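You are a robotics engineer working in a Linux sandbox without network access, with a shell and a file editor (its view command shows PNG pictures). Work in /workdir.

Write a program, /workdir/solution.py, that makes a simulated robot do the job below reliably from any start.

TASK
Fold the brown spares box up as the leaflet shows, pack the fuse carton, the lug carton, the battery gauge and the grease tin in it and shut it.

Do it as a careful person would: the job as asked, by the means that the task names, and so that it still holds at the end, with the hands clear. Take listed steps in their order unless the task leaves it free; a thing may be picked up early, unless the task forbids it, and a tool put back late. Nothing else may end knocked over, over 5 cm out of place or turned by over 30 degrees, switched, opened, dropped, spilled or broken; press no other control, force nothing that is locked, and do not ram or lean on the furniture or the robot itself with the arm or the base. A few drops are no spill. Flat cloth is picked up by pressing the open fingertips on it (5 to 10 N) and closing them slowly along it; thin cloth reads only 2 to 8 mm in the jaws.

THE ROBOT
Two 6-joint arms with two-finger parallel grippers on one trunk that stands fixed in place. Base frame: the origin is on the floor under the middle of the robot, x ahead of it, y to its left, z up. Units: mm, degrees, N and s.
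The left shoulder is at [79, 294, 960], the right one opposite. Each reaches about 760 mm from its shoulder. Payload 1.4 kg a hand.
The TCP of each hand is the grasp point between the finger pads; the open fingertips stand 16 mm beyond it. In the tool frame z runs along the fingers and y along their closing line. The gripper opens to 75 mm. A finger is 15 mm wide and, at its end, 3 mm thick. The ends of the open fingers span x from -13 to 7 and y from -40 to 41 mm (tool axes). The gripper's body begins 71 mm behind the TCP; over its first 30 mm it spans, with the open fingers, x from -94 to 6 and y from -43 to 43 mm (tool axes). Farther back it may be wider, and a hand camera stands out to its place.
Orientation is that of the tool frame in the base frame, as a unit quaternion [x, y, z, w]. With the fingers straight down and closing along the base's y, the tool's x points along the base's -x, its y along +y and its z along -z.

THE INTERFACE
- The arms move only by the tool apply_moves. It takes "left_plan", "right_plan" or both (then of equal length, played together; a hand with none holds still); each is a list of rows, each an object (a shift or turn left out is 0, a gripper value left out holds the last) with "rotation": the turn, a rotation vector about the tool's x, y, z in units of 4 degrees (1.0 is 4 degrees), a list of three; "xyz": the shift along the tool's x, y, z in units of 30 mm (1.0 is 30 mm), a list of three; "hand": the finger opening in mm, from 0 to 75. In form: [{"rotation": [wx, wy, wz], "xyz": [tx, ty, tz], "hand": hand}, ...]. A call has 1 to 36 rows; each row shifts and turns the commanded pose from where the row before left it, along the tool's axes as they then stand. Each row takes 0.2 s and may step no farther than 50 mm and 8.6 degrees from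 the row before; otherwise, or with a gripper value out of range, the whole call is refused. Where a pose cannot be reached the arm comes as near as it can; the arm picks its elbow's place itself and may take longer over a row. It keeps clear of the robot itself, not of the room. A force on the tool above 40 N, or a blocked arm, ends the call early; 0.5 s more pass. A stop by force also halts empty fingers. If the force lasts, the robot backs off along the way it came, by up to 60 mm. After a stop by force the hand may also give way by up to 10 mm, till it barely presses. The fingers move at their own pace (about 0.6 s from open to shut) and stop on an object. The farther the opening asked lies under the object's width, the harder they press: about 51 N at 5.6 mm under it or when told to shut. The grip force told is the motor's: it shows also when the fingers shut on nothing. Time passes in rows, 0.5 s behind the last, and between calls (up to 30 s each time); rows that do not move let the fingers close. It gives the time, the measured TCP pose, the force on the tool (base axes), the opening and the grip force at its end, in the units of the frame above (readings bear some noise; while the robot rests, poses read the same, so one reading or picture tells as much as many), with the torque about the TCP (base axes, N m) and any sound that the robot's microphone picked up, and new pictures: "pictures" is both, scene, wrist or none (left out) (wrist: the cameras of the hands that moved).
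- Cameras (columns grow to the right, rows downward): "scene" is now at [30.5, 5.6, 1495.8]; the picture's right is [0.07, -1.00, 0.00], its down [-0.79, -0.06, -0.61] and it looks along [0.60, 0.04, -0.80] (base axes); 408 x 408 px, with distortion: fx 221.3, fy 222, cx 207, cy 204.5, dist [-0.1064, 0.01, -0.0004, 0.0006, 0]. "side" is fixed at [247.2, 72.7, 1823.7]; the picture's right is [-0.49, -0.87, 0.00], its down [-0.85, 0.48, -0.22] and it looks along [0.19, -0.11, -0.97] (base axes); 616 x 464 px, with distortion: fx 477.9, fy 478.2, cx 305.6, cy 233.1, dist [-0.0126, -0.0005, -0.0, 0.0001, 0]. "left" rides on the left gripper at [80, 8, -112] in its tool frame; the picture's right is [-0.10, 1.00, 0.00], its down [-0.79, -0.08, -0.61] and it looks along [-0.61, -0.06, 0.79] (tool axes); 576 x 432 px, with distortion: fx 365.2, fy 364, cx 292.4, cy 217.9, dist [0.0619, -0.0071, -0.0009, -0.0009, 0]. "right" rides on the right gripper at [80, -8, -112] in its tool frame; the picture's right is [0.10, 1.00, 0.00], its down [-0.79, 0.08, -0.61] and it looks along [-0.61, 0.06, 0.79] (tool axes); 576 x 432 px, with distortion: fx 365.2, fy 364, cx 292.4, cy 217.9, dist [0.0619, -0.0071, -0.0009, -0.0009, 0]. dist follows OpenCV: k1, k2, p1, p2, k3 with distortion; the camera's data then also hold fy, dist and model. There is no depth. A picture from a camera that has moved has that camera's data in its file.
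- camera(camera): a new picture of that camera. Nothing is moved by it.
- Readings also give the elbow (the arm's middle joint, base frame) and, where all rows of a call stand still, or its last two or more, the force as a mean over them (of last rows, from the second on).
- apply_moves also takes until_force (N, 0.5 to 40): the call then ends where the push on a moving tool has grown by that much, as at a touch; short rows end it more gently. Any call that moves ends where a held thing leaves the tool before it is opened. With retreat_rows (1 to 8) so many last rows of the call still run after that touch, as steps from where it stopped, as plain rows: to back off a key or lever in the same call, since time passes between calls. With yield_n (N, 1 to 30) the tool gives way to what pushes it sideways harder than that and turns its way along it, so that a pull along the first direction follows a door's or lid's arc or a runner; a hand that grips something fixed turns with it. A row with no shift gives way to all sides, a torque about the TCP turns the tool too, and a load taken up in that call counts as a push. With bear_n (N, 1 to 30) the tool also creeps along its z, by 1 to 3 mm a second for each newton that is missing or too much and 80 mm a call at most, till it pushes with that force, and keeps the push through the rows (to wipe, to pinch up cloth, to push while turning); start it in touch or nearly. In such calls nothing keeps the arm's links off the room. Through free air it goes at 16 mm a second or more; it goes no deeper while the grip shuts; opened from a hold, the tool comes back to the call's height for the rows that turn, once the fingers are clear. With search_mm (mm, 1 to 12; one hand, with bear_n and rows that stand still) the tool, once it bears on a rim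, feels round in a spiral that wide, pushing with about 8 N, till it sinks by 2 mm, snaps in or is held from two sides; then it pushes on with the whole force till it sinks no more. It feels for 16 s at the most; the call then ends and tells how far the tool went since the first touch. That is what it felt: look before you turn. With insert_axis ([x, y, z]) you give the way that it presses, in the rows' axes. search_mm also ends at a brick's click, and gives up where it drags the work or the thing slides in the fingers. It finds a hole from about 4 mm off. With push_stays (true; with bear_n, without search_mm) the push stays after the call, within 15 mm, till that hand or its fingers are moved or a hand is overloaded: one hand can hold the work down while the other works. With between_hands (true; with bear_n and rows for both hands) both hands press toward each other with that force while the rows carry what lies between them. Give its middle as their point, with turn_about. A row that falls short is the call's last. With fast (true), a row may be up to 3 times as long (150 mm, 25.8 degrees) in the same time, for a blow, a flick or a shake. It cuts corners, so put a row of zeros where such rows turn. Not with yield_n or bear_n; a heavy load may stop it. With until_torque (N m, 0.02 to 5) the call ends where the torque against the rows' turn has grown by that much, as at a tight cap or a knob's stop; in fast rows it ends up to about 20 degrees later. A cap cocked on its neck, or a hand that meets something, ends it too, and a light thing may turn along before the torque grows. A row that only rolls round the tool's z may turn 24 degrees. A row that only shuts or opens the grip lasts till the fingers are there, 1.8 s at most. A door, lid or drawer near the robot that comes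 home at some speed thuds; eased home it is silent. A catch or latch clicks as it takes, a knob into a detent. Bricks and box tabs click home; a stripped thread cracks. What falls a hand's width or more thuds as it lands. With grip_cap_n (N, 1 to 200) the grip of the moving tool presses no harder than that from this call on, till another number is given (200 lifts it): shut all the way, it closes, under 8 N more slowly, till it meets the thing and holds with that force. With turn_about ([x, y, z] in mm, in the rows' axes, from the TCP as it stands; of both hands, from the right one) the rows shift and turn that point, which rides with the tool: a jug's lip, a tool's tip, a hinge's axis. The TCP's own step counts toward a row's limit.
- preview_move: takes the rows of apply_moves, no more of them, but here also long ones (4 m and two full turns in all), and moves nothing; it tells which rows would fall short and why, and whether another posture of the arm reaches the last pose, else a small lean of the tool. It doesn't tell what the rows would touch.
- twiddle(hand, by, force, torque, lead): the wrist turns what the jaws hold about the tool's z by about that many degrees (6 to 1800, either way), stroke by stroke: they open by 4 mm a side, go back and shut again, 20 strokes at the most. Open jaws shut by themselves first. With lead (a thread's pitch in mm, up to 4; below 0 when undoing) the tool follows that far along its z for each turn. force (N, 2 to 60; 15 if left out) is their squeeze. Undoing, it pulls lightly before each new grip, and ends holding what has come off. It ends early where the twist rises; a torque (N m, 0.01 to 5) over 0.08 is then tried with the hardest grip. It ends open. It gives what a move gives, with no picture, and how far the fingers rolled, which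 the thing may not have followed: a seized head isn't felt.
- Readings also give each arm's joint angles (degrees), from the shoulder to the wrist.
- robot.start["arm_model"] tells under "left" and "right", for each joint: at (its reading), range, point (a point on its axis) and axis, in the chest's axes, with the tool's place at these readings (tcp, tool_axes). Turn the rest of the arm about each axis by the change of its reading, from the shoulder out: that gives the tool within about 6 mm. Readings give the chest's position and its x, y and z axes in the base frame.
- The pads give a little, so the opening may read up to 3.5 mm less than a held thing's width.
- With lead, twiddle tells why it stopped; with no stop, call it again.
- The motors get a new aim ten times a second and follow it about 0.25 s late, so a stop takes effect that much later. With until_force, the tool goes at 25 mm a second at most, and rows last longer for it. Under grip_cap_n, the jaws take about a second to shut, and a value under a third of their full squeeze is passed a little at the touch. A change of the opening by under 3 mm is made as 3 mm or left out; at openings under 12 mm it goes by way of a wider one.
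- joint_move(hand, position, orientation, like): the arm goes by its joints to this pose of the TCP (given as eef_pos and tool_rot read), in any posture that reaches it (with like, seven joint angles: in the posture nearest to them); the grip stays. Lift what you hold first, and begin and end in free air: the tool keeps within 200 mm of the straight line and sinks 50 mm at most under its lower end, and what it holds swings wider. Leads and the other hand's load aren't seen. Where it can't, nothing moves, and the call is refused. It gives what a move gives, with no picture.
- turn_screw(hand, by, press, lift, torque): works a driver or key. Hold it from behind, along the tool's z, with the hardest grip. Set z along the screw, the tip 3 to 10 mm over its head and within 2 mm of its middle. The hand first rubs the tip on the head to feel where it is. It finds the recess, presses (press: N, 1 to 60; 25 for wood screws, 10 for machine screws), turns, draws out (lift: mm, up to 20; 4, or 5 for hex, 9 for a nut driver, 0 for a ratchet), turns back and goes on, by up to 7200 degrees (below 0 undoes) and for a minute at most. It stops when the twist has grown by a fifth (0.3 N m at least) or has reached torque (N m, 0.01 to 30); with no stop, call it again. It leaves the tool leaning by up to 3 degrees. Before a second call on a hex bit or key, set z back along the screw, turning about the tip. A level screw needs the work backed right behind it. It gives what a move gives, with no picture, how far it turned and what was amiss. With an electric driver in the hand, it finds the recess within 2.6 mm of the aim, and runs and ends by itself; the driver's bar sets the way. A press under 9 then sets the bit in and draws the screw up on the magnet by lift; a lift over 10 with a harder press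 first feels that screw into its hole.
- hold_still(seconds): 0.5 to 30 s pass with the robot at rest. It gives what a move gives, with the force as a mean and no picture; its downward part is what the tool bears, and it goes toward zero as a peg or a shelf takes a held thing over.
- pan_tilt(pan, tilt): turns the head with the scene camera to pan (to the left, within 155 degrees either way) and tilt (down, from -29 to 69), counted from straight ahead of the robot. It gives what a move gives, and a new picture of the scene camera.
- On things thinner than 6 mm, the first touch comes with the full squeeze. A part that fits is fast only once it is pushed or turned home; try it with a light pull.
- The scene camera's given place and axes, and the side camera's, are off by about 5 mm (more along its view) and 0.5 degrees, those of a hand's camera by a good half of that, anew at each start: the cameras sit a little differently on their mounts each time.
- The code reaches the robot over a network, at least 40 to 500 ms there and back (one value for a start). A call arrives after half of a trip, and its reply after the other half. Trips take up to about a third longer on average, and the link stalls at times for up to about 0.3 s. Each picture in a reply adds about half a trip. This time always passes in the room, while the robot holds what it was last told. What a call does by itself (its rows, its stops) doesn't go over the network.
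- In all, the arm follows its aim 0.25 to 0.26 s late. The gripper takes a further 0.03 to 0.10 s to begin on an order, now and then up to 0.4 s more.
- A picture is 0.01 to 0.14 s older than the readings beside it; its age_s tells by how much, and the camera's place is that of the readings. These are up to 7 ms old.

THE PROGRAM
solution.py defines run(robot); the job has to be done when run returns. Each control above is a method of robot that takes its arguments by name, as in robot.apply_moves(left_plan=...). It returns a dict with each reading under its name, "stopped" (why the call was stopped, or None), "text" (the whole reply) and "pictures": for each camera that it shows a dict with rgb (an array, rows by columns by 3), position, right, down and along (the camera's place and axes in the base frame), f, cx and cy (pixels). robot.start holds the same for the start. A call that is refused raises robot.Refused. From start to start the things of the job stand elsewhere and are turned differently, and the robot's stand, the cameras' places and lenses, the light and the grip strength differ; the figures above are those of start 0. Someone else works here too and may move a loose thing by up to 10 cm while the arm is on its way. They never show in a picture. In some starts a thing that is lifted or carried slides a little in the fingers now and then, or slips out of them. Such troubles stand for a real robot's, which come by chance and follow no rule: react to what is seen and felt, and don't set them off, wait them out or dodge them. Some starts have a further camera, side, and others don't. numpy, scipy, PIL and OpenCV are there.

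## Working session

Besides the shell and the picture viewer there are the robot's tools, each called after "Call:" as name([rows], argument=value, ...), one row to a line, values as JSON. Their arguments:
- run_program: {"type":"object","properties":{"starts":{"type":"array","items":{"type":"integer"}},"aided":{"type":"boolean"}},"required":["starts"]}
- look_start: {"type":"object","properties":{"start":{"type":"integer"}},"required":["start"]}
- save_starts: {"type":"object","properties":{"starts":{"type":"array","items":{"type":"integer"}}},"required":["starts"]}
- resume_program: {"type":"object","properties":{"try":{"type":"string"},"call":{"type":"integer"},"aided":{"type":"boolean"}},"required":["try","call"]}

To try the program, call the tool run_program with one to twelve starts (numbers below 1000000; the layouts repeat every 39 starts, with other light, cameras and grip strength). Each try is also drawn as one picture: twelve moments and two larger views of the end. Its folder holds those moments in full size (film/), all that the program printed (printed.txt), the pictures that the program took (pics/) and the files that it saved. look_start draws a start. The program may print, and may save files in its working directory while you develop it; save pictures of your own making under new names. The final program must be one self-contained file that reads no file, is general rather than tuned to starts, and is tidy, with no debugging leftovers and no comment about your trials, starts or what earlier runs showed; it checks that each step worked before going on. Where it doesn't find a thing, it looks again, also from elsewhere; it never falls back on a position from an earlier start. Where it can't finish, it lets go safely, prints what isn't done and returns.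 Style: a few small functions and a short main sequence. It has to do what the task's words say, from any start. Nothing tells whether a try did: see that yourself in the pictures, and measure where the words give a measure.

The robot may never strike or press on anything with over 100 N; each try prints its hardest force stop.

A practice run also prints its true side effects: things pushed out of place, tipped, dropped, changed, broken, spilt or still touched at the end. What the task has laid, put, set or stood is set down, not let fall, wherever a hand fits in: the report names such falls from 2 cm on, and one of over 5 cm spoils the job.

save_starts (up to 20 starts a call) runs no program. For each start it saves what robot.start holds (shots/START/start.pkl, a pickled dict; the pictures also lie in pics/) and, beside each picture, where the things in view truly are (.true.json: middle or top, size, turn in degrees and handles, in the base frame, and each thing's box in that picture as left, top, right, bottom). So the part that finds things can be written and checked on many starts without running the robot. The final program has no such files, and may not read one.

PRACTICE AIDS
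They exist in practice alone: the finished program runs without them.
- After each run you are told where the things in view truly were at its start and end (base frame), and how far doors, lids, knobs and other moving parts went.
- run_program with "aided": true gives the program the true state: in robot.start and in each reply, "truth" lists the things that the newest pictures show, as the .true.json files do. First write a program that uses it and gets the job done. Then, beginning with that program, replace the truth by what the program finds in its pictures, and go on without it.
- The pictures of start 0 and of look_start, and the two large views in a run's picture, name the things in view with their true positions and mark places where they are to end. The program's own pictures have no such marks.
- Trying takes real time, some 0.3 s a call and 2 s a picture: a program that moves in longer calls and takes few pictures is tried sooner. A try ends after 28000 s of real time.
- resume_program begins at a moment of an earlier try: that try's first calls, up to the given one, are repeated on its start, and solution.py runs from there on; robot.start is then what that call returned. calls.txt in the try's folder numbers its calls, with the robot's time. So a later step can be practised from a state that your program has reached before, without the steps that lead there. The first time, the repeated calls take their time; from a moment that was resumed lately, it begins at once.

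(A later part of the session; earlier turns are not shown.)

```bash
cd /workdir; cat src/k_items.py src/m_work.py
```

```text
# ---------------------------------------------------------------- the items
# name: length, width and height; its place in the box (x, y, yaw)

ITEMS = {'fuse carton': ((70, 45, 18), (-38, 33, 90)), 'lug carton': ((65, 48, 20), (38, 35, 90)),
         'battery gauge': ((58, 42, 20), (-35, -29, 0)), 'grease tin': ((50, 50, 19), (37, -27, 90))}


def likeness(view, name, pixel):
    """From -3 to 3: how much each pixel has an item's colour; lettering is filled in."""
    red, green, blue = np.moveaxis(view.rgb / (view.rgb.sum(2, keepdims=True) + 30), 2, 0)
    lime = 2 * green - red - blue - .045
    like = {'fuse carton': (red - green - .17) / .11, 'grease tin': least(lime / .04, (red - green - .015) / .025),
            'lug carton': least(lime / .05, (green - red + .01) / .03),
            'battery gauge': np.log((62 + 33 * (1.5 - abs(red - blue) / .04).clip(0, 1)) / (view.rgb.max(2) + 4)) / .35}[name]
    like, letters = (like + 0 * view.brown).clip(-3, 3).astype(np.float32), np.ones((int(3 / pixel) + 5 | 1,) * 2)
    return np.maximum(like, cv2.morphologyEx(np.nan_to_num(like, nan=-3), cv2.MORPH_CLOSE, letters))


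class Item:
    """A thing to pack, and where it lies."""

    def __init__(self, name, x, y, yaw, floor=TABLE):
        self.name, self.floor, self.size = name, floor, vec(*ITEMS[name][0])
        self.x, self.y, self.yaw = self.place = vec(x, y, yaw)
        self.round = self.size[0] == self.size[1]

    def rim(self):
        """Points round the item's outline, and the way out at each."""
        if self.round:
            out = turned(np.arange(0, 360, 10)[:, None] * EZ)[..., 0]
            return out * self.size[0] / 2, out
        out = np.repeat([EX, EY, -EX, -EY], 9, axis=0)
        return (out + cross(EZ, out) * np.tile(np.linspace(-.85, .85, 9), 4)[:, None]) * self.size / 2, out

    def balls(self):
        rim, out = self.rim()
        return with_radii(placed(self.place[None], rim - 9 * out)[0] + (self.floor + 11) * EZ, 11)

    def fitted(self, view, reach, turn=90):
        """The item where its outline best fits a picture, within a reach of this place, and how well (0 to 1)."""
        pixel, turn = norm(view.t - (self.x, self.y, self.floor)) / view.f[0], 0 if self.round else turn
        like, (rim, out), best = likeness(view, self.name, pixel), self.rim(), self.place
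        for part in (1, .3, .1, .03):
            steps = np.linspace(-part, part, 13 if part == 1 else 7)
            tried = best + np.array(list(itertools.product(reach * steps, reach * steps, np.unique(turn * steps))))
            P, n = placed(tried, rim) + self.floor * EZ, placed(tried, out, True)
            P[..., 2] += self.size[2] * (dot(view.t - P, n) < 0)
            d = max(pixel, reach * part / 6, 1)
            inner, near_in, near_out, outer = (sample(like, view.pixels(P + k * d * n)) for k in (-1.3, -.5, .5, 1.3))
            fit = least(inner + .7, (inner - outer) / 1.3, .8).clip(-.3) + .2 * (near_in - near_out).clip(-1, 1)
            score = np.nan_to_num(fit, nan=.3).mean(1)
            best = tried[score.argmax()]
        return Item(self.name, *best, self.floor), score.max()

    def width(self, turn):
        return self.size[int(turn % 180 == 0)]

    def turns(self, width=None):
        """The hand's turns against the item at which the jaws can take it, or take it across this width."""
        return [turn for turn in range(0, 360, 30 if self.round else 90)
                if self.width(turn) < 66 and width in (None, self.width(turn))]

    def grasp(self, way, spare=0, up=0):
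        """The hand about the item: turned against it, tilted about the closing line, and wider by spare."""
        turn, tilt = way
        R = turned((self.yaw + turn) * EZ) @ turned(tilt * EY) @ DOWN
        contact = vec(self.x, self.y, self.floor + 11.5 + 4 * abs(sind(tilt)) + up)
        return Step(contact - R @ vec(-1, 0, 9), R, min(75, self.width(turn) + spare))

    def hover(self, way):
        return self.grasp(way, 40, 20).back(55)


def spot_item(view, name, allowed):
    """The best place for an item anywhere on these cells of the table, and how well it fits there."""
    like = likeness(view, name, (view.t[2] - TABLE) / view.f[0])
    like = np.nan_to_num(sample(like, view.pixels(GRID + 14 * EZ)) + .3).clip(0, 1)
    like = cv2.morphologyEx(like, cv2.MORPH_CLOSE, np.ones((7, 7)))
    score, found = (2 * cv2.blur(like, (11, 11)) - 1.5 * cv2.blur(like, (27, 27))) * allowed, []
    for _ in range(5):
        i, j = np.unravel_index(score.argmax(), score.shape)
        found.append(Item(name, *GRID[i, j, :2], 0).fitted(view, 18))
        score[max(i - 12, 0):i + 13, max(j - 12, 0):j + 13] = 0
    return max(found, key=lambda option: option[1])


def find_item(views, table, name, last):
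    """An item where it was last seen, or else anywhere in these views; None if it is not seen."""
    options = itertools.chain((last.fitted(view, 12, 30) for view in views[:1] if last),
                              (spot_item(view, name, table.before_leaflet(GRID)) for view in views))
    return next((item for item, fit in options if fit > .66), None)
# ---------------------------------------------------------------- the job

class World:
    """The robot, and what it knows of the things before it."""

    def __init__(self, robot):
        self.robot, self.arms = robot, [Arm(robot, side) for side in ROOTS]
        for arm in self.arms:
            arm.pair = self.arms
        self.gains = self.head = self.table = self.box = self.free = None
        self.items, self.packed, self.heading, self.before, self.rng = {}, set(), [], {}, np.random.default_rng(0)

    def other(self, arm):
        return self.arms[arm is self.arms[0]]

    def view(self, arm=None):
        """A new picture of a hand's camera, or else the head's, with the arms blanked out."""
        view = HandView(arm) if arm else View(shoot(self.robot, 'scene'), self.gains)
        view.table_edge = self.table.edge
        if self.head and not arm:
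            view.R, view.t = self.head
        for other in self.arms:
            if other is not arm:
                view.hide(other.balls(other.pose()))
        return view

    def views(self):
        return [self.view()] + [self.view(arm) for arm in self.arms]

    def more_views(self):
        """Pictures from hands held over the box."""
        views = []
        for arm in self.arms:
            for step in viewpoints(self, arm, 3):
                travel(self, arm, step)
                views.append(self.view(arm))
            views.insert(0, self.view())
            park(self, arm)
        return views

    def survey(self):
        """Find the box, its folds and the items anew, with the arms parked."""
        views = self.views()
        box = find_box(views, self.table, self.box, self.before) or find_box(self.views(), self.table, self.box, self.before)
        if not box:
            raise Trouble('the box cannot be made out')
        self.box, self.before = box, {}
        for name in [name for name in ITEMS if name not in self.packed]:
            last = self.items.get(name)
            item = find_item(views, self.table, name, last) or last or find_item(self.more_views(), self.table, name, last)
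            if not item:
                raise Trouble('the %s is nowhere to be seen' % name)
            self.items[name] = item
            if Pack(self, name, []).holds_already(item):
                self.packed.add(self.items.pop(name).name)
        self.free = free_cells(views[0], self.table, self.item_balls())

    def look(self, arm):
        """The box's place as a hand close to it sees it."""
        raised = {name: 2 for name, angle in self.box.angles.items() if abs(angle) > 3}
        seen = fit_box([self.view(arm)], self.box, (2.5, .6), (1, .2), raised, (24, 16, 10, 6, 4, 3))
        if agrees(seen):
            self.box = self.box.moved(*seen.place)
        elif not agrees(fit_box([self.view()], self.box, (1, .3), (1, .1), reaches=(2, 2))):
            raise Trouble('the box is not where it was')
        return self.box

    def look_at(self, arm, item):
        """Where a loose item lies, as the hand over it sees it; an arm at full stretch may misjudge its own height."""
        view = HandView(arm)
        seen, fit = item.fitted(view, 24, 45)
        if fit < .7:
            options = [Item(item.name, *item.place, TABLE + dz).fitted(view, 24, 45) for dz in (-4, 4, -8, 8, -12, 12)]
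            options += [(seen, fit), spot_item(view, item.name, norm(GRID[..., :2] - item.place[:2]) < 150)]
            seen, fit = max(options, key=lambda option: option[1] - .015 * abs(option[0].floor - TABLE))
        print(' look_at', (seen.place - item.place).round(), seen.floor, '%.2f' % fit, end='')  #DEV
        if fit < .55:
            del self.items[item.name]
            raise Trouble('the %s is not where it was' % item.name)
        place = seen.x, seen.y, item.yaw + wrap(2 * (seen.yaw - item.yaw)) / 2 * (not item.round)
        self.items[item.name] = Item(item.name, *place)
        return Item(item.name, *place, seen.floor)

    def item_balls(self):
        return np.array([(item.x, item.y, TABLE - 8, 46) for item in self.items.values()]).reshape(-1, 4)


def go_home(world):
    """From the start's posture, straight to where the arms are parked."""
    paths = {arm: np.linspace(arm.angles(arm.step), arm.angles(arm.home), 9)[1:] for arm in world.arms}
    play({arm: [Step(*chain(arm.root, q)[:2], 75) for q in path] for arm, path in paths.items()}, 32)


def let_go(world):
    """Put back what is carried, open the hands, lift them clear and park them."""
    for arm in world.arms:
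        if arm.taken:
            with suppress(Trouble):
                put_down(world, arm, *arm.taken)
            arm.taken = None
        if norm(arm.step.p - arm.home.p) > 10:
            arm.grip, opening = 0, min(75, arm.width + 16 * (arm.width > 1))
            for distance, pace in ((0, 12), (25, 12), (25, 30)):
                with suppress(Trouble):
                    arm.go(arm.step.back(distance).but(.4 * distance * EZ, opening), pace=pace)
    with suppress(Trouble):
        park(world, *world.arms)
    park(world, *world.arms[::-1])


def perform(world, task, i, k, hold):
    arm, holder = world.arms[i], world.arms[1 - i]
    world.heading, task.tried = [], task.tried + ((i, k),)
    world.before = {name: world.box.angles[name] for name in task.result}
    if hold:
        press_down(world, holder, hold)
    task.do(world, arm, task.ways[k][1], hold)
    world.box = world.box.bent(task.result)
    park(world, arm)
    if holder.step.force.any():
        lift_off(holder)
    park(world, holder)


def moves(world, tasks):
    """What could be done next, best first: a task that is due, or moving a thing so that one can be done."""
    due, start = [task for task in tasks if task.ready()], vec(*world.box.place)
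    for task in due:
        plan = best_plan(world, world.box, task, ENOUGH)
        yield plan and partial(perform, world, task, *plan)
    for task in due:
        if isinstance(task, Pack) and task.awkward(world.items[task.name]):
            yield clearing(world, world.items[task.name], start[None])
    routes, shoves = Routes(world), []
    kept = [1] if world.heading and 25 < routes.far[1] < np.inf else []
    for k in itertools.chain(kept, itertools.islice(good_places(world, tasks, routes), 14)):
        path = routes.path(k)
        move, part = sliding(world, path) or (None, None)
        if move:
            rooms = lying_room(world, part)[2]
            blocking = list(itertools.compress(world.items.values(), (rooms[1:] < 0).any(0) | (rooms[-1] < 40)))
            world.heading = [path[-1]] if blocking or len(part) < len(path) else []
            yield clearing(world, blocking[0], path[::-2]) if blocking else move
            shoves.append(move)
    world.heading = []
    yield from shoves


def unfinished(world, tasks):
    """The tasks that are neither seen to be done nor overtaken by a later one that is."""
    for task in reversed(tasks):
        task.finished = task.done(world.box) or any(later.finished for later in tasks if task in later.after)
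    return [task for task in tasks if not task.finished]


def advance(world, tasks):
    """Look, and do the next thing that is due; gives whether there was one."""
    world.survey()
    pending = unfinished(world, tasks)
    if not pending or any(len(task.tried) >= task.tries for task in pending):
        return False
    move = next(filter(None, moves(world, pending)), None)
    if not move:
        raise Trouble('the arms cannot reach for ' + str(pending[0]))
    note(world, move)  #DEV
    move()
    return True


def work(world, tasks):
    """Go on till nothing is left to do; what goes wrong is looked at and tried anew."""
    troubles = 0
    for _ in range(120):
        try:
            let_go(world)
            if not advance(world, tasks):
                return
        except Trouble as trouble:
            troubles += 1
            if troubles > 12:
                raise
            print('Trying again:', trouble)
```

```bash
cd /workdir; cat src/f_plan.py src/g_move.py src/n_start.py src/z_main.py
```

```text
# ---------------------------------------------------------------- planning: which arm, which way, and where the box has to lie

PRESS_TILTS, PRESS_TURNS = map(np.array, zip(*(
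    (tilt, frame(turned(az * EZ) @ vec(sind(tilt), 0, -cosd(tilt)), turned(roll * EZ) @ EX))
    for tilt in (0, 15, 30, 45) for az in range(0, 360, 45 if tilt else 360) for roll in range(0, 360, 45))))
ENOUGH, AMPLE = 5, 18


class Task:
    """One thing to do to the box. Its ways are (cost, way); path gives a way's key steps; result, the angles after it.

    It builds on the tasks in after, and merely lets those in behind go first."""
    touches, after, behind, hold, held, result, tried, tries, finished = (), (), (), 0, None, {}, (), 4, False

    def ready(self):
        return all(task.finished for task in (*self.after, *self.behind))

    def costs(self):
        """What each arm and way costs; one that was tried before costs more."""
        return np.array([[cost + 4 * self.tried.count((i, k)) for k, (cost, _) in enumerate(self.ways)] for i in (0, 1)])

    def swept(self, box):
        """The box as it comes nearest to the hand that holds it down."""
        return box

    def limits(self, world, places):
        """The most room that each place, arm and way can have, for the sake of what else is to be done."""
        return 30

    def footing(self, way):
        """Points of the box frame that have to lie on the table."""
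        return [(0, 0)]


def arm_room(world, arm, steps, hand=HAND_OUTLINE, items=None):
    """How far an arm keeps from its joints' limits, its trunk, the other arm and the things on the table at each step."""
    balls, items = arm.balls(steps, hand), world.item_balls() if items is None else items
    low = np.where(balls[..., 3] > 14, balls[..., 2] - balls[..., 3] - (balls[..., 3] > 25) * 15, np.inf).min(-1)
    aims, spring = arm.aims(steps), arm.load(steps) / STIFFNESS
    give = norm(chain(arm.root, arm.angles(steps) + spring)[0] - steps.p)
    return least(2 * joint_margin(aims) + 2, 2 * joint_margin(aims - spring) + 4, (118 - give) / 2.5, trunk_gap(balls) - 18,
                 trunk_gap(arm_balls(chain(ROOTS[arm.side], aims), steps.opening, hand)) - 12,
                 3 * (low - TABLE) + 3, world.table.leaflet_gap(balls) - 10, 2 * gap(balls, items) + 10,
                 gap(balls, world.other(arm).parked) - 30, 30)


def placed(places, points, free=False):
    """Box frame points, or free vectors, for each of many places (x, y, yaw) of the box."""
    moved = np.einsum('pij,...j->p...i', turned(places[:, 2:] * EZ), points)
    return moved if free else moved + (places * (1, 1, 0)).reshape((-1,) + (1,) * (points.ndim - 1) + (3,))


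def unplaced(places, balls):
    """Each place's set of balls in the frame of the box that lies there."""
    return with_radii((balls[..., :3] - (places * (1, 1, 0))[:, None]) @ turned(places[:, 2:] * EZ), balls[..., 3])


def way_rooms(world, task, places):
    """The room that each place, arm and way leaves for a task."""
    box, ready = world.box.moved(0, 0, 0), task.ready()
    steps = stack([stack(task.path(box, way)) for _, way in task.ways])
    fixed = 3 * box.gap(hand_balls(*steps.parts[:3]), task.touches).min(-1) + 12 if ready else 30
    footing = placed(places, np.array([[(x, y, 0) for x, y in task.footing(way)] for _, way in task.ways]))
    fixed = np.minimum(fixed, footing[..., 0].min(-1) - world.table.edge)
    steps = Step(placed(places, steps.p), placed(places, steps.R.swapaxes(-1, -2), True).swapaxes(-1, -2),
                 np.broadcast_to(steps.opening, (len(places),) + steps.opening.shape),
                 placed(places, steps.force, True), placed(places, steps.moment, True))
    rooms = np.full((len(places), 2, len(task.ways)), -99.)
    for i, arm in enumerate(world.arms):
        near = np.nonzero((fixed > 0) & (joint_margin(arm.angles(steps)).min(-1) > -3))
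        if len(near[0]):
            wrist = arm.balls(steps[near], HAND_OUTLINE)[:, :, len(HAND_OUTLINE):].reshape(len(near[0]), -1, 4)
            rooms[:, i][near] = least(fixed[near], arm_room(world, arm, steps[near]).min(-1),
                                      2 * box.gap(unplaced(places[near[0]], wrist), box.flat()))
    return np.minimum(rooms, task.limits(world, places))


def presses(world, arm, box, tips, force, items=None):
    """Steps with which a shut hand can press on these points, their room and their cost."""
    spot, turn = np.indices((len(tips), len(PRESS_TURNS))).reshape(2, -1)
    R, force = PRESS_TURNS[turn], np.tile(-force * EZ, (len(spot), 1))
    steps = Step(tips[spot] - R @ TIP, R, 0. * spot, force, cross(R @ TIP, force) / 1000)
    near = (joint_margin(arm.angles(steps)) > 0) & (tips[spot, 0] > world.table.edge + 12)
    steps, cost = steps[near], (.15 * PRESS_TILTS[turn] + .5 * spot)[near]
    return steps, least(arm_room(world, arm, steps, items=items), arm_room(world, arm, steps.but(60 * EZ), items=items),
                        2 * box.gap(arm.balls(steps)[:, ::2], box.flat())), cost


def apart(arm, steps, other, other_steps):
    """The room between two arms, as they stand and as they are aimed."""
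    return np.minimum(gap(arm.balls(steps), other.balls(other_steps)) - 12,
                      gap(arm.aimed_balls(steps), other.aimed_balls(other_steps)) - 20)


def best_hold(world, box, task, arm, way):
    """The best step for the other hand to hold the box down with, and its room."""
    holder, path = world.other(arm), stack(task.path(box, way)[:task.held])
    swept = task.swept(box)
    steps, room, cost = presses(world, holder, swept, box.spots(task.holds(box, way)), task.hold)
    room = np.minimum(room, gap(holder.balls(steps, HAND_OUTLINE), arm.balls(path, HAND_OUTLINE)) - 25)
    best = np.argsort(cost - room)[:25]
    if not len(best):
        return None, -99
    room = least(room[best], apart(holder, steps[best], arm, path), 2 * swept.gap(holder.balls(steps[best]), swept.flat()))
    if task.held:
        room = least(room, *(apart(holder, steps[best].back(d), arm, path[-1:]) for d in (0, 55)))
    k = np.argmax(room - cost[best] * (room > ENOUGH))
    return steps[best[k]], room[k]


def best_plan(world, box, task, need):
    """The numbers of the arm and the way, and the other hand's hold, to do a task where this box lies; or None."""
    rooms = way_rooms(world, task, vec(*box.place)[None])[0]
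    order = np.argsort((task.costs() - rooms).ravel())
    for i, k in [ik for ik in zip(*np.unravel_index(order, rooms.shape)) if rooms[ik] >= need][:4]:
        hold, room = best_hold(world, box, task, world.arms[i], task.ways[k][1]) if task.hold else (None, need)
        if room >= need:
            return i, k, hold


def lying_room(world, places):
    """For places of the box: the room to the leaflet, to the table's edge and the trunk, and to each loose item."""
    box = world.box.moved(0, 0, 0)
    corners = placed(places, box.corners())
    weight = placed(places, np.average([box.outline(n).mean(0) for n in PANELS], 0, [AREAS[n] for n in PANELS]))
    firm = least(weight[:, 0] - 45, places[:, 0] - 55) - world.table.edge
    clear = np.minimum(norm(corners[..., :2]).min(-1) - 130, trunk_gap(with_radii(corners, 20)))
    return (world.table.leaflet_gap(with_radii(corners, 25)), np.minimum(firm, clear),
            box.gap(unplaced(places, world.item_balls())[:, :, None]))


def slide_length(start, places):
    change = places - start
    return np.hypot(norm(change[..., :2]), 4 * wrap(change[..., 2]))


def open_places(world):
    """Places where the box can lie, and how many ways each leaves to take it by a side; a flat blank is hard to turn."""
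    box, edge, shift = world.box, world.table.edge, world.rng.uniform(0, 1, 2) * (20, 40)
    places = np.array(list(itertools.product(np.arange(max(edge + 55, 250), min(edge + 340, 620), 20) + shift[0],
                                             np.arange(-320, 300, 40) + shift[1],
                                             box.yaw + (np.arange(0, 360, 15) if handles(box) else np.arange(-30, 31, 15)))))
    places = places[np.minimum(*lying_room(world, places)[:2]) > 0]
    grips = [(way_rooms(world, handle, places) > ENOUGH + 6).sum((1, 2)) for handle in handles(box)]
    grips = sum(grips) if grips else np.where(places[:, 2] == box.yaw, 9, .05)
    return places[grips > 0], grips[grips > 0]


class Routes:
    """The shortest ways to slide the box to the open places, round loose items where that can be done."""

    def __init__(self, world):
        places, grips = open_places(world)
        self.places = np.vstack([world.box.place, *world.heading, places])
        steps, self.items = slide_length(self.places[:, None], self.places), lying_room(world, self.places)[2]
        tolls = 4 * (self.items < 0).sum(1) + np.r_[[1] * (1 + len(world.heading)), 1 + 3 / grips]
        near = steps < 95
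        near[0] = steps[0] < np.sort(steps[0])[:8][-1] + 40
        self.far, self.previous = dijkstra((steps + 1) * tolls * near, indices=0, return_predecessors=True)

    def path(self, k):
        """The box's places on the way to the k-th."""
        stops = [k]
        while stops[-1] > 0:
            stops.append(self.previous[stops[-1]])
        stops = self.places[stops[::-1]]
        stops[:, 2] = np.unwrap(stops[:, 2], period=360)
        gone = np.r_[0, slide_length(stops[:-1], stops[1:]).cumsum()]
        path = np.transpose([np.interp(np.linspace(0, gone[-1], int(gone[-1] / 35) + 3), gone, part) for part in stops.T])
        for _ in range(2):
            path[1:-1] = (path[:-2] + path[1:-1] + path[2:]) / 3
        return path


def good_places(world, tasks, routes):
    """The numbers of the places where a task that is due can be done, those that suit most tasks first."""
    box, places = world.box, routes.places
    rooms = np.array([way_rooms(world, task, places).max((1, 2)) for task in tasks])
    ready = np.array([task.ready() for task in tasks])
    score = np.where(ready, 1, .4) @ np.interp(rooms, (ENOUGH, AMPLE, 30), (0, 1, 1.1))
    score -= 1.2 * (routes.items < 40).sum(1) + np.minimum(routes.far, 9000) / 650
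    for need, count in ((AMPLE, 25), (ENOUGH + 4, 120)):
        fresh = (rooms[ready] >= need).any(0) & (routes.far > 0) & (routes.far < np.inf)
        for _ in range(min(count, fresh.sum())):
            k = np.argmax(score + 99 * fresh)
            if fresh[k] and any(best_plan(world, box.moved(*places[k]), task, need * .7)
                                for task, room in zip(tasks, rooms[:, k]) if room >= need and task.ready()):
                yield k
                fresh &= slide_length(places[k], places) > 110
            fresh[k] = False
# ---------------------------------------------------------------- moving the arms and the box

def route(world, arm, goal, wide):
    """Steps through free air to a goal, keeping wider of the box by so much."""
    other, start, end = world.other(arm), arm.angles(arm.step), arm.angles(goal)
    others = np.vstack([other.balls(other.step), other.aimed_balls(other.step)])
    count = int(abs((end - start) * vec(1, 1, 1, .5, .5, .4)).max() / 4) + 3
    s, rng, best = np.linspace(0, 1, count)[:, None], np.random.default_rng(0), (-99, None)
    for tries, spread in ((1, 0), (30, .6), (40, 1.2), (60, 2.2)):
        bends = spread * rng.normal(size=(2, tries, 1, 6)) * vec(8, 8, 8, 12, 12, 25)
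        q = start + s * (end - start) + sind(180 * s) * (bends[0] + spread * vec(0, -8, -4, 10, 0, 0))
        q += sind(360 * s) * bends[1] / 2
        openings = np.tile(arm.step.opening + s[:, 0] * (goal.opening - arm.step.opening), (tries, 1))
        steps = Step(*chain(arm.root, q)[:2], openings, 0 * q[..., :3], 0 * q[..., :3])
        balls = arm.balls(steps)
        room = least(arm_room(world, arm, steps, HAND), gap(balls, others) - 20, world.box.gap(balls) - 5 - wide,
                     (balls[..., 2] - balls[..., 3]).min(-1) - TABLE - 20 - wide)
        spare = room.min(1) - min(12, room[0, 0] - 2, room[0, -1] - 2)
        if spare.max() > best[0]:
            best = spare.max(), steps[spare.argmax()]
        if best[0] >= 0:
            break
    if best[0] < -10:
        raise Trouble('there is no free way for the %s arm' % arm.side)
    return [best[1][i] for i in range(1, count)]


def travel(world, arm, goal, wide=0):
    arm.go(*route(world, arm, goal, wide), pace=32 - .5 * wide)


def approach(world, arm, goal, wide=0):
    """Travel to a place over the box; gives the box as the hand sees it from there."""
    travel(world, arm, goal, wide)
    return world.look(arm)


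def park(world, *arms):
    """Bring arms out of the way, and the robot's aim for them back in step with ours."""
    for arm in arms:
        if norm(arm.step.p - arm.home.p) > 10:
            travel(world, arm, arm.home)
        if abs(arm.q - arm.wish).max() > 2:
            arm.aim_at(*arm.sent)


def press_down(world, arm, step):
    """Bring a shut hand down on the card."""
    approach(world, arm, step.but(60 * EZ))
    arm.go(step.but(6 * EZ), pace=15)
    arm.go(step.but(), step, pace=4)


def lift_off(arm):
    arm.go(arm.step.but(), arm.step.but(60 * EZ), pace=10)
def find_blank(world):
    """Find the flat blank in the head's picture, and set that camera's pose by it."""
    for _ in range(3):
        world.head = None
        view = world.view()
        rough = locate(view, world.table, Box(400, 0, 0), range(-180, 180, 3))
        world.box = fit_box([view], rough, (10, 3), (5, .5), reaches=(8, 6, 4, 3, 3))
        world.head = view.R, view.t
        if agrees(world.box) and world.box.support > 120:
            return
    raise Trouble('the blank is not to be seen')


def prepare(world):
    """Find the table, the blank and the items, and learn where the arms truly are."""
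    picture = shoot(world.robot, 'scene')
    world.gains = white_balance(picture)
    world.table = Table(View(picture, world.gains))
    find_blank(world)
    view = world.view()
    world.items = {name: item for name in ITEMS for item in [find_item([view], world.table, name, None)] if item}
    for arm in world.arms:
        arm.gains = white_balance(shoot(world.robot, arm.side))
        for _ in range(3):
            lay = vec(*world.box.place)
            misfit = calibrate(world, arm)
            world.box = find_box([world.view()], world.table, world.box, {}) or world.box
            if misfit < 1.5 and slide_length(lay, vec(*world.box.place)) < 6:
                break
        else:
            raise Trouble('the %s arm could not be calibrated' % arm.side)
def run(robot):
    world = World(robot)
    tasks = all_tasks(world)
    try:
        go_home(world)
        prepare(world)
        work(world, tasks)
    except Exception as trouble:
        print('Stopped:', trouble)
    try:
        let_go(world)
    except Trouble as trouble:
        print('The arms could not be parked:', trouble)
    left = [str(task) for task in tasks if not task.finished]
    print('Not done: ' + ', '.join(left) if left else 'The box is folded, packed and shut.')
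```

```bash
cd /workdir; cat src/l_pack.py src/e_find.py
```

```text
def other_items(world, item):
    return np.array([other.balls() for other in world.items.values() if other.name != item.name])


def grasp_rooms(world, item, ways):
    """The room that each arm has to take or set down an item in each of these ways."""
    steps = stack([stack([item.grasp(way, 24), item.grasp(way, 24, 75), item.hover(way)]) for way in ways])
    others, hands = other_items(world, item), hand_balls(*steps.parts[:3])
    fixed = 3 * np.minimum(world.box.gap(hands, world.box.flat()), gap(hands, others) + 2)
    return np.array([np.minimum(fixed, arm_room(world, arm, steps, items=others)).min(-1) for arm in world.arms])


def pick(world, arm, name, ways):
    """Take an item in the best of these ways, and lift it."""
    for _ in range(4):
        item = world.items[name]
        rooms = grasp_rooms(world, item, ways)[world.arms.index(arm)]
        if rooms.max() < 0:
            break
        way = ways[rooms.argmax()]
        travel(world, arm, item.hover(way))
        seen = world.look_at(arm, item)
        if norm((seen.place - item.place) * (1, 1, .5)) < 20:
            arm.go(seen.grasp(way, 24, 25), pace=15)
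            arm.go(seen.grasp(way, 24), pace=5)
            arm.grip = 22
            arm.wait(7)
            arm.go(seen.grasp(way, 0, 75), pace=10)
            check_grip(arm, item, way)
            arm.taken = world.items.pop(name), way
            return
    raise Trouble('the %s could not be picked up' % name)


def check_grip(arm, item, way):
    if abs(arm.width + 1 - item.width(way[0])) > 5:
        raise Trouble('the %s is not in the fingers' % item.name)


def lowers(arm, item, way, up):
    """Whether a held item comes down freely to this height over a place."""
    arm.go(item.grasp(way, 0, up), pace=6)
    check_grip(arm, item, way)
    print(' v%.0f' % (arm.pose().p[2] - arm.step.p[2]), end='')  #DEV
    return arm.pose().p[2] < arm.step.p[2] + 8


def set_down(arm, item, way):
    """Lower a held item till it stands, and let go."""
    arm.go(item.grasp(way, 0, 4), pace=8)
    lowers(arm, item, way, -3)
    arm.grip, arm.taken = 0, None
    arm.go(item.grasp(way, 10), pace=3)
    arm.wait(2)
    arm.go(item.grasp(way, 10, 30), item.grasp(way, 10, 75), pace=12)


def put_down(world, arm, item, way):
    check_grip(arm, item, way)
    travel(world, arm, item.grasp(way, 0, 75), 25)
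    set_down(arm, item, way)


class Pack(Task):
    """Lower an item into the box where there is most room, and slide it back to its place."""
    touches, TILTS = ['base'], (0, 15, -15, 30, -30)

    def __init__(self, world, name, after):
        self.world, self.name, self.after = world, name, after
        self.item = self.berth(Box(0, 0, 0))
        self.ways = [(.2 * abs(tilt), (turn - self.item.yaw, tilt)) for turn in (90, 270) for tilt in self.TILTS]

    def __str__(self):
        return 'packing the ' + self.name

    def done(self, box):
        return self.name in self.world.packed

    def berth(self, box, short=0):
        x, y, yaw = ITEMS[self.name][1]
        return Item(self.name, *box.at(x, y - short)[:2], box.yaw + yaw, TABLE + 2 * HALF)

    def path(self, box, way):
        return [self.berth(box, short).grasp(way, 10, up) for short, up in ((8, 75), (8, 30), (0, 0))]

    def picks(self, way):
        return [(turn, way[1]) for turn in self.item.turns(self.item.width(way[0]))]

    def limits(self, world, places):
        box, body = world.box.moved(0, 0, 0), [name for name in PANELS if 'back' not in lineage(name)]
        by_lid = [box.gap(hand_balls(*self.path(box, way)[-1].parts[:3]), body) - 8 for _, way in self.ways]
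        picking = [grasp_rooms(world, world.items[self.name], self.picks(way)).max(1) for _, way in self.ways]
        return np.minimum(np.transpose(picking), 2 * np.array(by_lid))

    def awkward(self, item, need=AMPLE):
        return grasp_rooms(self.world, item, self.picks(self.ways[0][1])).max() < need

    def holds_already(self, item):
        """Whether the item lies in the box: at its place, or where no hand can get at it."""
        box = self.world.box
        place = ((vec(item.x, item.y, 0) - box.t) @ box.R)[:2]
        near = (abs(place - self.item.place[:2] - (0, 3)) < 12).all()
        return (abs(place) < (85, 62)).all() and (near or self.awkward(item, ENOUGH))

    def enter(self, arm, box, way):
        """Find a way down between the front wall and what is packed; gives the item's place at the bottom."""
        short = 22 if self.item.y > 0 else 8
        for _ in range(4):
            place = self.berth(box, short)
            arm.go(place.grasp(way, 0, 60), pace=12)
            if not lowers(arm, place, way, 30):
                short -= 7
            elif not lowers(arm, place, way, 4):
                short += 7
            else:
                return self.berth(box, short - 8 if self.item.y < 0 else 0)
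            arm.go(place.grasp(way, 0, 60), pace=12)
        raise Trouble('the %s does not go into the box' % self.name)

    def do(self, world, arm, way, _):
        pick(world, arm, self.name, self.picks(way))
        travel(world, arm, self.path(world.box, way)[0], 25)
        place = self.enter(arm, world.look(arm), way)
        set_down(arm, place, way)
        arm.go(place.grasp(way, 40, 75))
        seen, fit = place.fitted(HandView(arm), 20, 20)
        print(' packed', ((seen.place - place.place) @ world.box.R).round(), '%.2f' % fit, end='')  #DEV
        if fit > .42 and self.holds_already(seen):
            world.packed.add(self.name)
        elif fit > .42:
            world.items[self.name] = seen


def set_aside(world, arm, ways, there, way):
    pick(world, arm, there.name, ways)
    put_down(world, arm, there, way)
    world.items[there.name] = there
    park(world, arm)


def drawing_near(world, item):
    """A move that draws an item toward an arm and away from the box, or None."""
    top, root = vec(item.x, item.y, TABLE + item.size[2]), ROOTS['left' if item.y > world.box.y else 'right']
    shifts, others = 80 * turned(np.arange(0, 360, 20)[:, None] * EZ)[..., 0], other_items(world, item)
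    ends = with_radii(top + shifts, 40)[:, None]
    merit = least(world.box.gap(ends), gap(ends, others) + 50, top[0] + shifts[:, 0] - world.table.edge, 110)
    shift = shifts[np.argmax(merit - norm(top + shifts - root).clip(480))]
    grip = best_tow(world, world.arms, top[None], shift, others)
    return grip and partial(tow, world, grip)


def clearing(world, item, path):
    """A move that takes an item within easy reach and out of the way of the box on this path, or None."""
    ways = [(turn, tilt) for turn in item.turns() for tilt in (0, 15, -15, 30, -30, 45, -45)]
    rooms = grasp_rooms(world, item, ways)
    if rooms.max() < ENOUGH:
        return drawing_near(world, item)
    i, k = np.unravel_index((rooms - [.3 * abs(tilt) for _, tilt in ways] + 99 * (rooms >= ENOUGH)).argmax(), rooms.shape)
    arm, ways = world.arms[i], [(turn, ways[k][1]) for turn in item.turns(item.width(ways[k][0]))]
    spots = GRID[::8, ::8][world.free[::8, ::8]]
    clear = world.box.moved(0, 0, 0).gap(unplaced(path, with_radii(spots, 46)[None])[:, :, None]).min(0)
    clear = np.minimum(clear, gap(with_radii(spots, 0)[:, None], other_items(world, item)))
    merit = np.minimum(clear, 150) + .3 * abs(spots[:, 1]) - abs(norm((spots - arm.root)[:, :2]) - 380)
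    for need, spot in itertools.product((AMPLE, ENOUGH), [spots[k] for k in np.argsort(-merit) if clear[k] > 55][:15]):
        for yaw in range(0, 180, 30):
            there = Item(item.name, *spot[:2], yaw)
            room = grasp_rooms(world, there, ways)[i]
            if room.max() > need and (need < AMPLE or not Pack(world, item.name, []).awkward(there)):
                return partial(set_aside, world, arm, ways, there, ways[room.argmax()])


def all_tasks(world):
    lifts = [Pinch(('side', s), 48, 35, 24) for s in (1, -1)]
    sides = [Wall(lift.name, 82, [lift], .8, 2) for lift in lifts]
    ears = [Ear((name, s), goal, sides) for name, goal in (('front ear', 78), ('back ear', 81)) for s in (1, -1)]
    top = TopPinch(ears[:2], ears[2:])
    front = Roll([top])
    starts = [Pinch(name, 39.2, 33, 15, [front]) for name in (('wing', 1), ('wing', -1), 'flap')]
    wings = [Wall(start.name, 82, [start], 1, 20) for start in starts[:2]]
    lift = Lift(starts + wings, ears[2:])
    back = Raise([lift] + ears[2:])
    packs = [Pack(world, name, [back]) for name in list(ITEMS)[:2]]
    packs += [Pack(world, name, [behind]) for name, behind in zip(list(ITEMS)[2:], packs)]
    return lifts + sides + ears + [top, front] + starts + wings + [lift, back] + packs + [Shut(packs)]
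# ---------------------------------------------------------------- finding things in the head camera's picture

CELL = 4
GRID = np.stack(np.meshgrid(np.arange(0, 1100, CELL), np.arange(-800, 800, CELL), [TABLE], indexing='ij'), -1)[:, :, 0]


def white_balance(picture):
    """The gains that give the table its usual blue in a camera's picture."""
    view = View(picture)
    seen = sample(view.rgb, view.pixels(GRID[90:160, 70:330])).reshape(-1, 3) + 1
    tint = seen[:, 0] / seen[:, 2]
    return vec(72, 90, 111) / np.median(seen[tint <= np.nanpercentile(tint, 50)], axis=0)


class Table:
    """The table's near edge and the leaflet that stands on it."""

    def __init__(self, view):
        blue = np.nan_to_num(sample(view.brown, view.pixels(GRID[:, 75:-75])) / -.08).clip(0, 1).mean(1)
        self.edge = GRID[2 + np.argmax(blue[4:150] - blue[:146]), 0, 0] + 10
        pale, along, found = np.log(view.rgb.min(2) + 5), np.arange(-400, 600, 10), []
        xs = self.edge + np.arange(270, 560, CELL)
        for angle in np.arange(-21, 21.1, 1.5):
            R = turned(angle * EZ)
            line = xs[:, None, None] * EX + along[:, None] * R[:, 1] + TABLE * EZ
            (p0, _), (p1, b1), (_, b2) = ([sample(image, view.pixels(line + d * R[:, 0])) for image in (pale, view.brown)]
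                                           for d in (-8, 10, 25))
            foot = np.nan_to_num(least((p1 - p0) / .7, 1.5 - abs(b1) / .07, 1.5 - abs(b2) / .07), nan=.2).clip(0, 1)
            score = cv2.blur(foot, (41, 1))
            i, j = np.unravel_index(score.argmax(), score.shape)
            found.append((score[i, j], angle, *line[i, j]))
        self.score, angle, *foot = max(found)
        self.foot, self.R = np.array(foot), turned(angle * EZ)

    def leaflet_gap(self, balls):
        behind, along, up = np.moveaxis((balls[..., :3] - self.foot) @ self.R, -1, 0)
        return (-least(behind - .35 * up, 225 - abs(along), 290 - up) - balls[..., 3]).min(-1)

    def before_leaflet(self, points):
        """Which points of the table's top no part of the leaflet covers in the picture."""
        behind, along, _ = np.moveaxis((points - self.foot) @ self.R, -1, 0)
        return (points[..., 0] > self.edge) & (points[..., 0] < self.edge + 660) & (
            (behind < 0) | (abs(along) > 225 + .45 * behind))


def free_cells(view, table, items):
    """The cells with nothing round them but bare table and these items."""
    bare = (sample(view.brown, view.pixels(GRID)) < -.035) | (gap(with_radii(GRID, 10)[:, :, None], items) < 0)
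    bare &= table.before_leaflet(GRID - 10 * EX)
    return cv2.blur(bare.astype(np.float32), (23, 23), borderType=cv2.BORDER_CONSTANT) > .985


def locate(view, table, guess, turns):
    """The box's rough place: where its outline, turned by one of these angles, best covers the brown."""
    brown = np.nan_to_num(sample(view.brown, view.pixels(GRID)) / .06 - .5).clip(-1, 1)
    brown = np.where(table.before_leaflet(GRID), brown, np.minimum(brown, 0)).astype(np.float32)
    brown, half, found = np.pad(brown, 90), 90, []
    for turn in turns:
        box, shape = guess.moved(guess.x, guess.y, guess.yaw + turn), np.zeros((2 * half + 1,) * 2, np.uint8)
        for name in PANELS:
            ray = box.outline(name) - view.t
            seen = view.t + ray * (TABLE - view.t[2]) / ray[:, 2:] - box.t
            cv2.fillConvexPoly(shape, (seen[:, 1::-1] / CELL + half).round().astype(np.int32), 1)
        pattern = 2 * shape.astype(np.float32) - cv2.dilate(shape, np.ones((9, 9), np.uint8))
        score = cv2.matchTemplate(brown, pattern, cv2.TM_CCORR) / abs(pattern).sum()
        i, j = np.unravel_index(score.argmax(), score.shape)
        found.append((score[i, j], *GRID[i, j, :2], box.yaw))
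    return guess.moved(*max(found)[1:])


def match(views, box, reach=4, skip=()):
    return sum(Edges(view, box, reach, skip).score for view in views)


def refolded(views, box, ranges):
    """The box with some creases at those angles of their ranges that match the views best."""
    turns = [(name, None) for name in ranges] + [(PANELS[name][0], name) for name in ranges if PANELS[name][0] in ranges]
    for span in (150, 30, 10)[:1 + 2 * (len(turns) > 1)]:
        for name, child in turns:
            now, (low, high) = box.angles, np.clip(ranges[name], -3 - 45 * ('ear' in title(name)), 112)
            changes = [d for d in range(-span, span + 1, 5) if low < now[name] + d < high]
            tried = [(d, box.bent({name: now[name] + d, **({child: now[child] - d} if child else {})})) for d in changes]
            box = max(tried, key=lambda option: match(views, option[1]) - .1 * abs(option[0]), default=(0, box))[1]
    return box


def settled(views, guess, skip):
    views = list(map(copy, views))
    box = fit_box(views, guess, (10, 3), (1, .2), reaches=(16, 10, 6, 4, 3), skip=skip)
    return match(views, box, 3, skip), box, views


def find_box(views, table, guess, before):
    """The box in these views (the head's first), or None; before holds the earlier angles of the creases in doubt."""
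    for span in (21, 180):
        rough = locate(views[0], table, guess, range(-span, span + 1, 3))
        _, box, seen = max((settled(views, start, before) for start in (guess, rough)), key=lambda option: option[0])
        ranges = {name: np.sort((angle, guess.angles[name])) + vec(-span, span + 14) for name, angle in before.items()}
        box = max((refolded(seen, start, ranges) for start in (box, box.bent(before))[:1 + (len(before) > 1)]),
                  key=partial(match, seen))
        limbs = {lineage(name)[-2] for name in before}
        raised = {name: angle for name, angle in box.angles.items() if abs(angle) > 3}
        box = fit_box(seen, box, (3, 1), (1, .2), {n: 3 for n in {**raised, **before} if limbs & set(lineage(n))})
        if agrees(box):
            return box
        before = {**{name: guess.angles[name] for name in raised}, **before}
```

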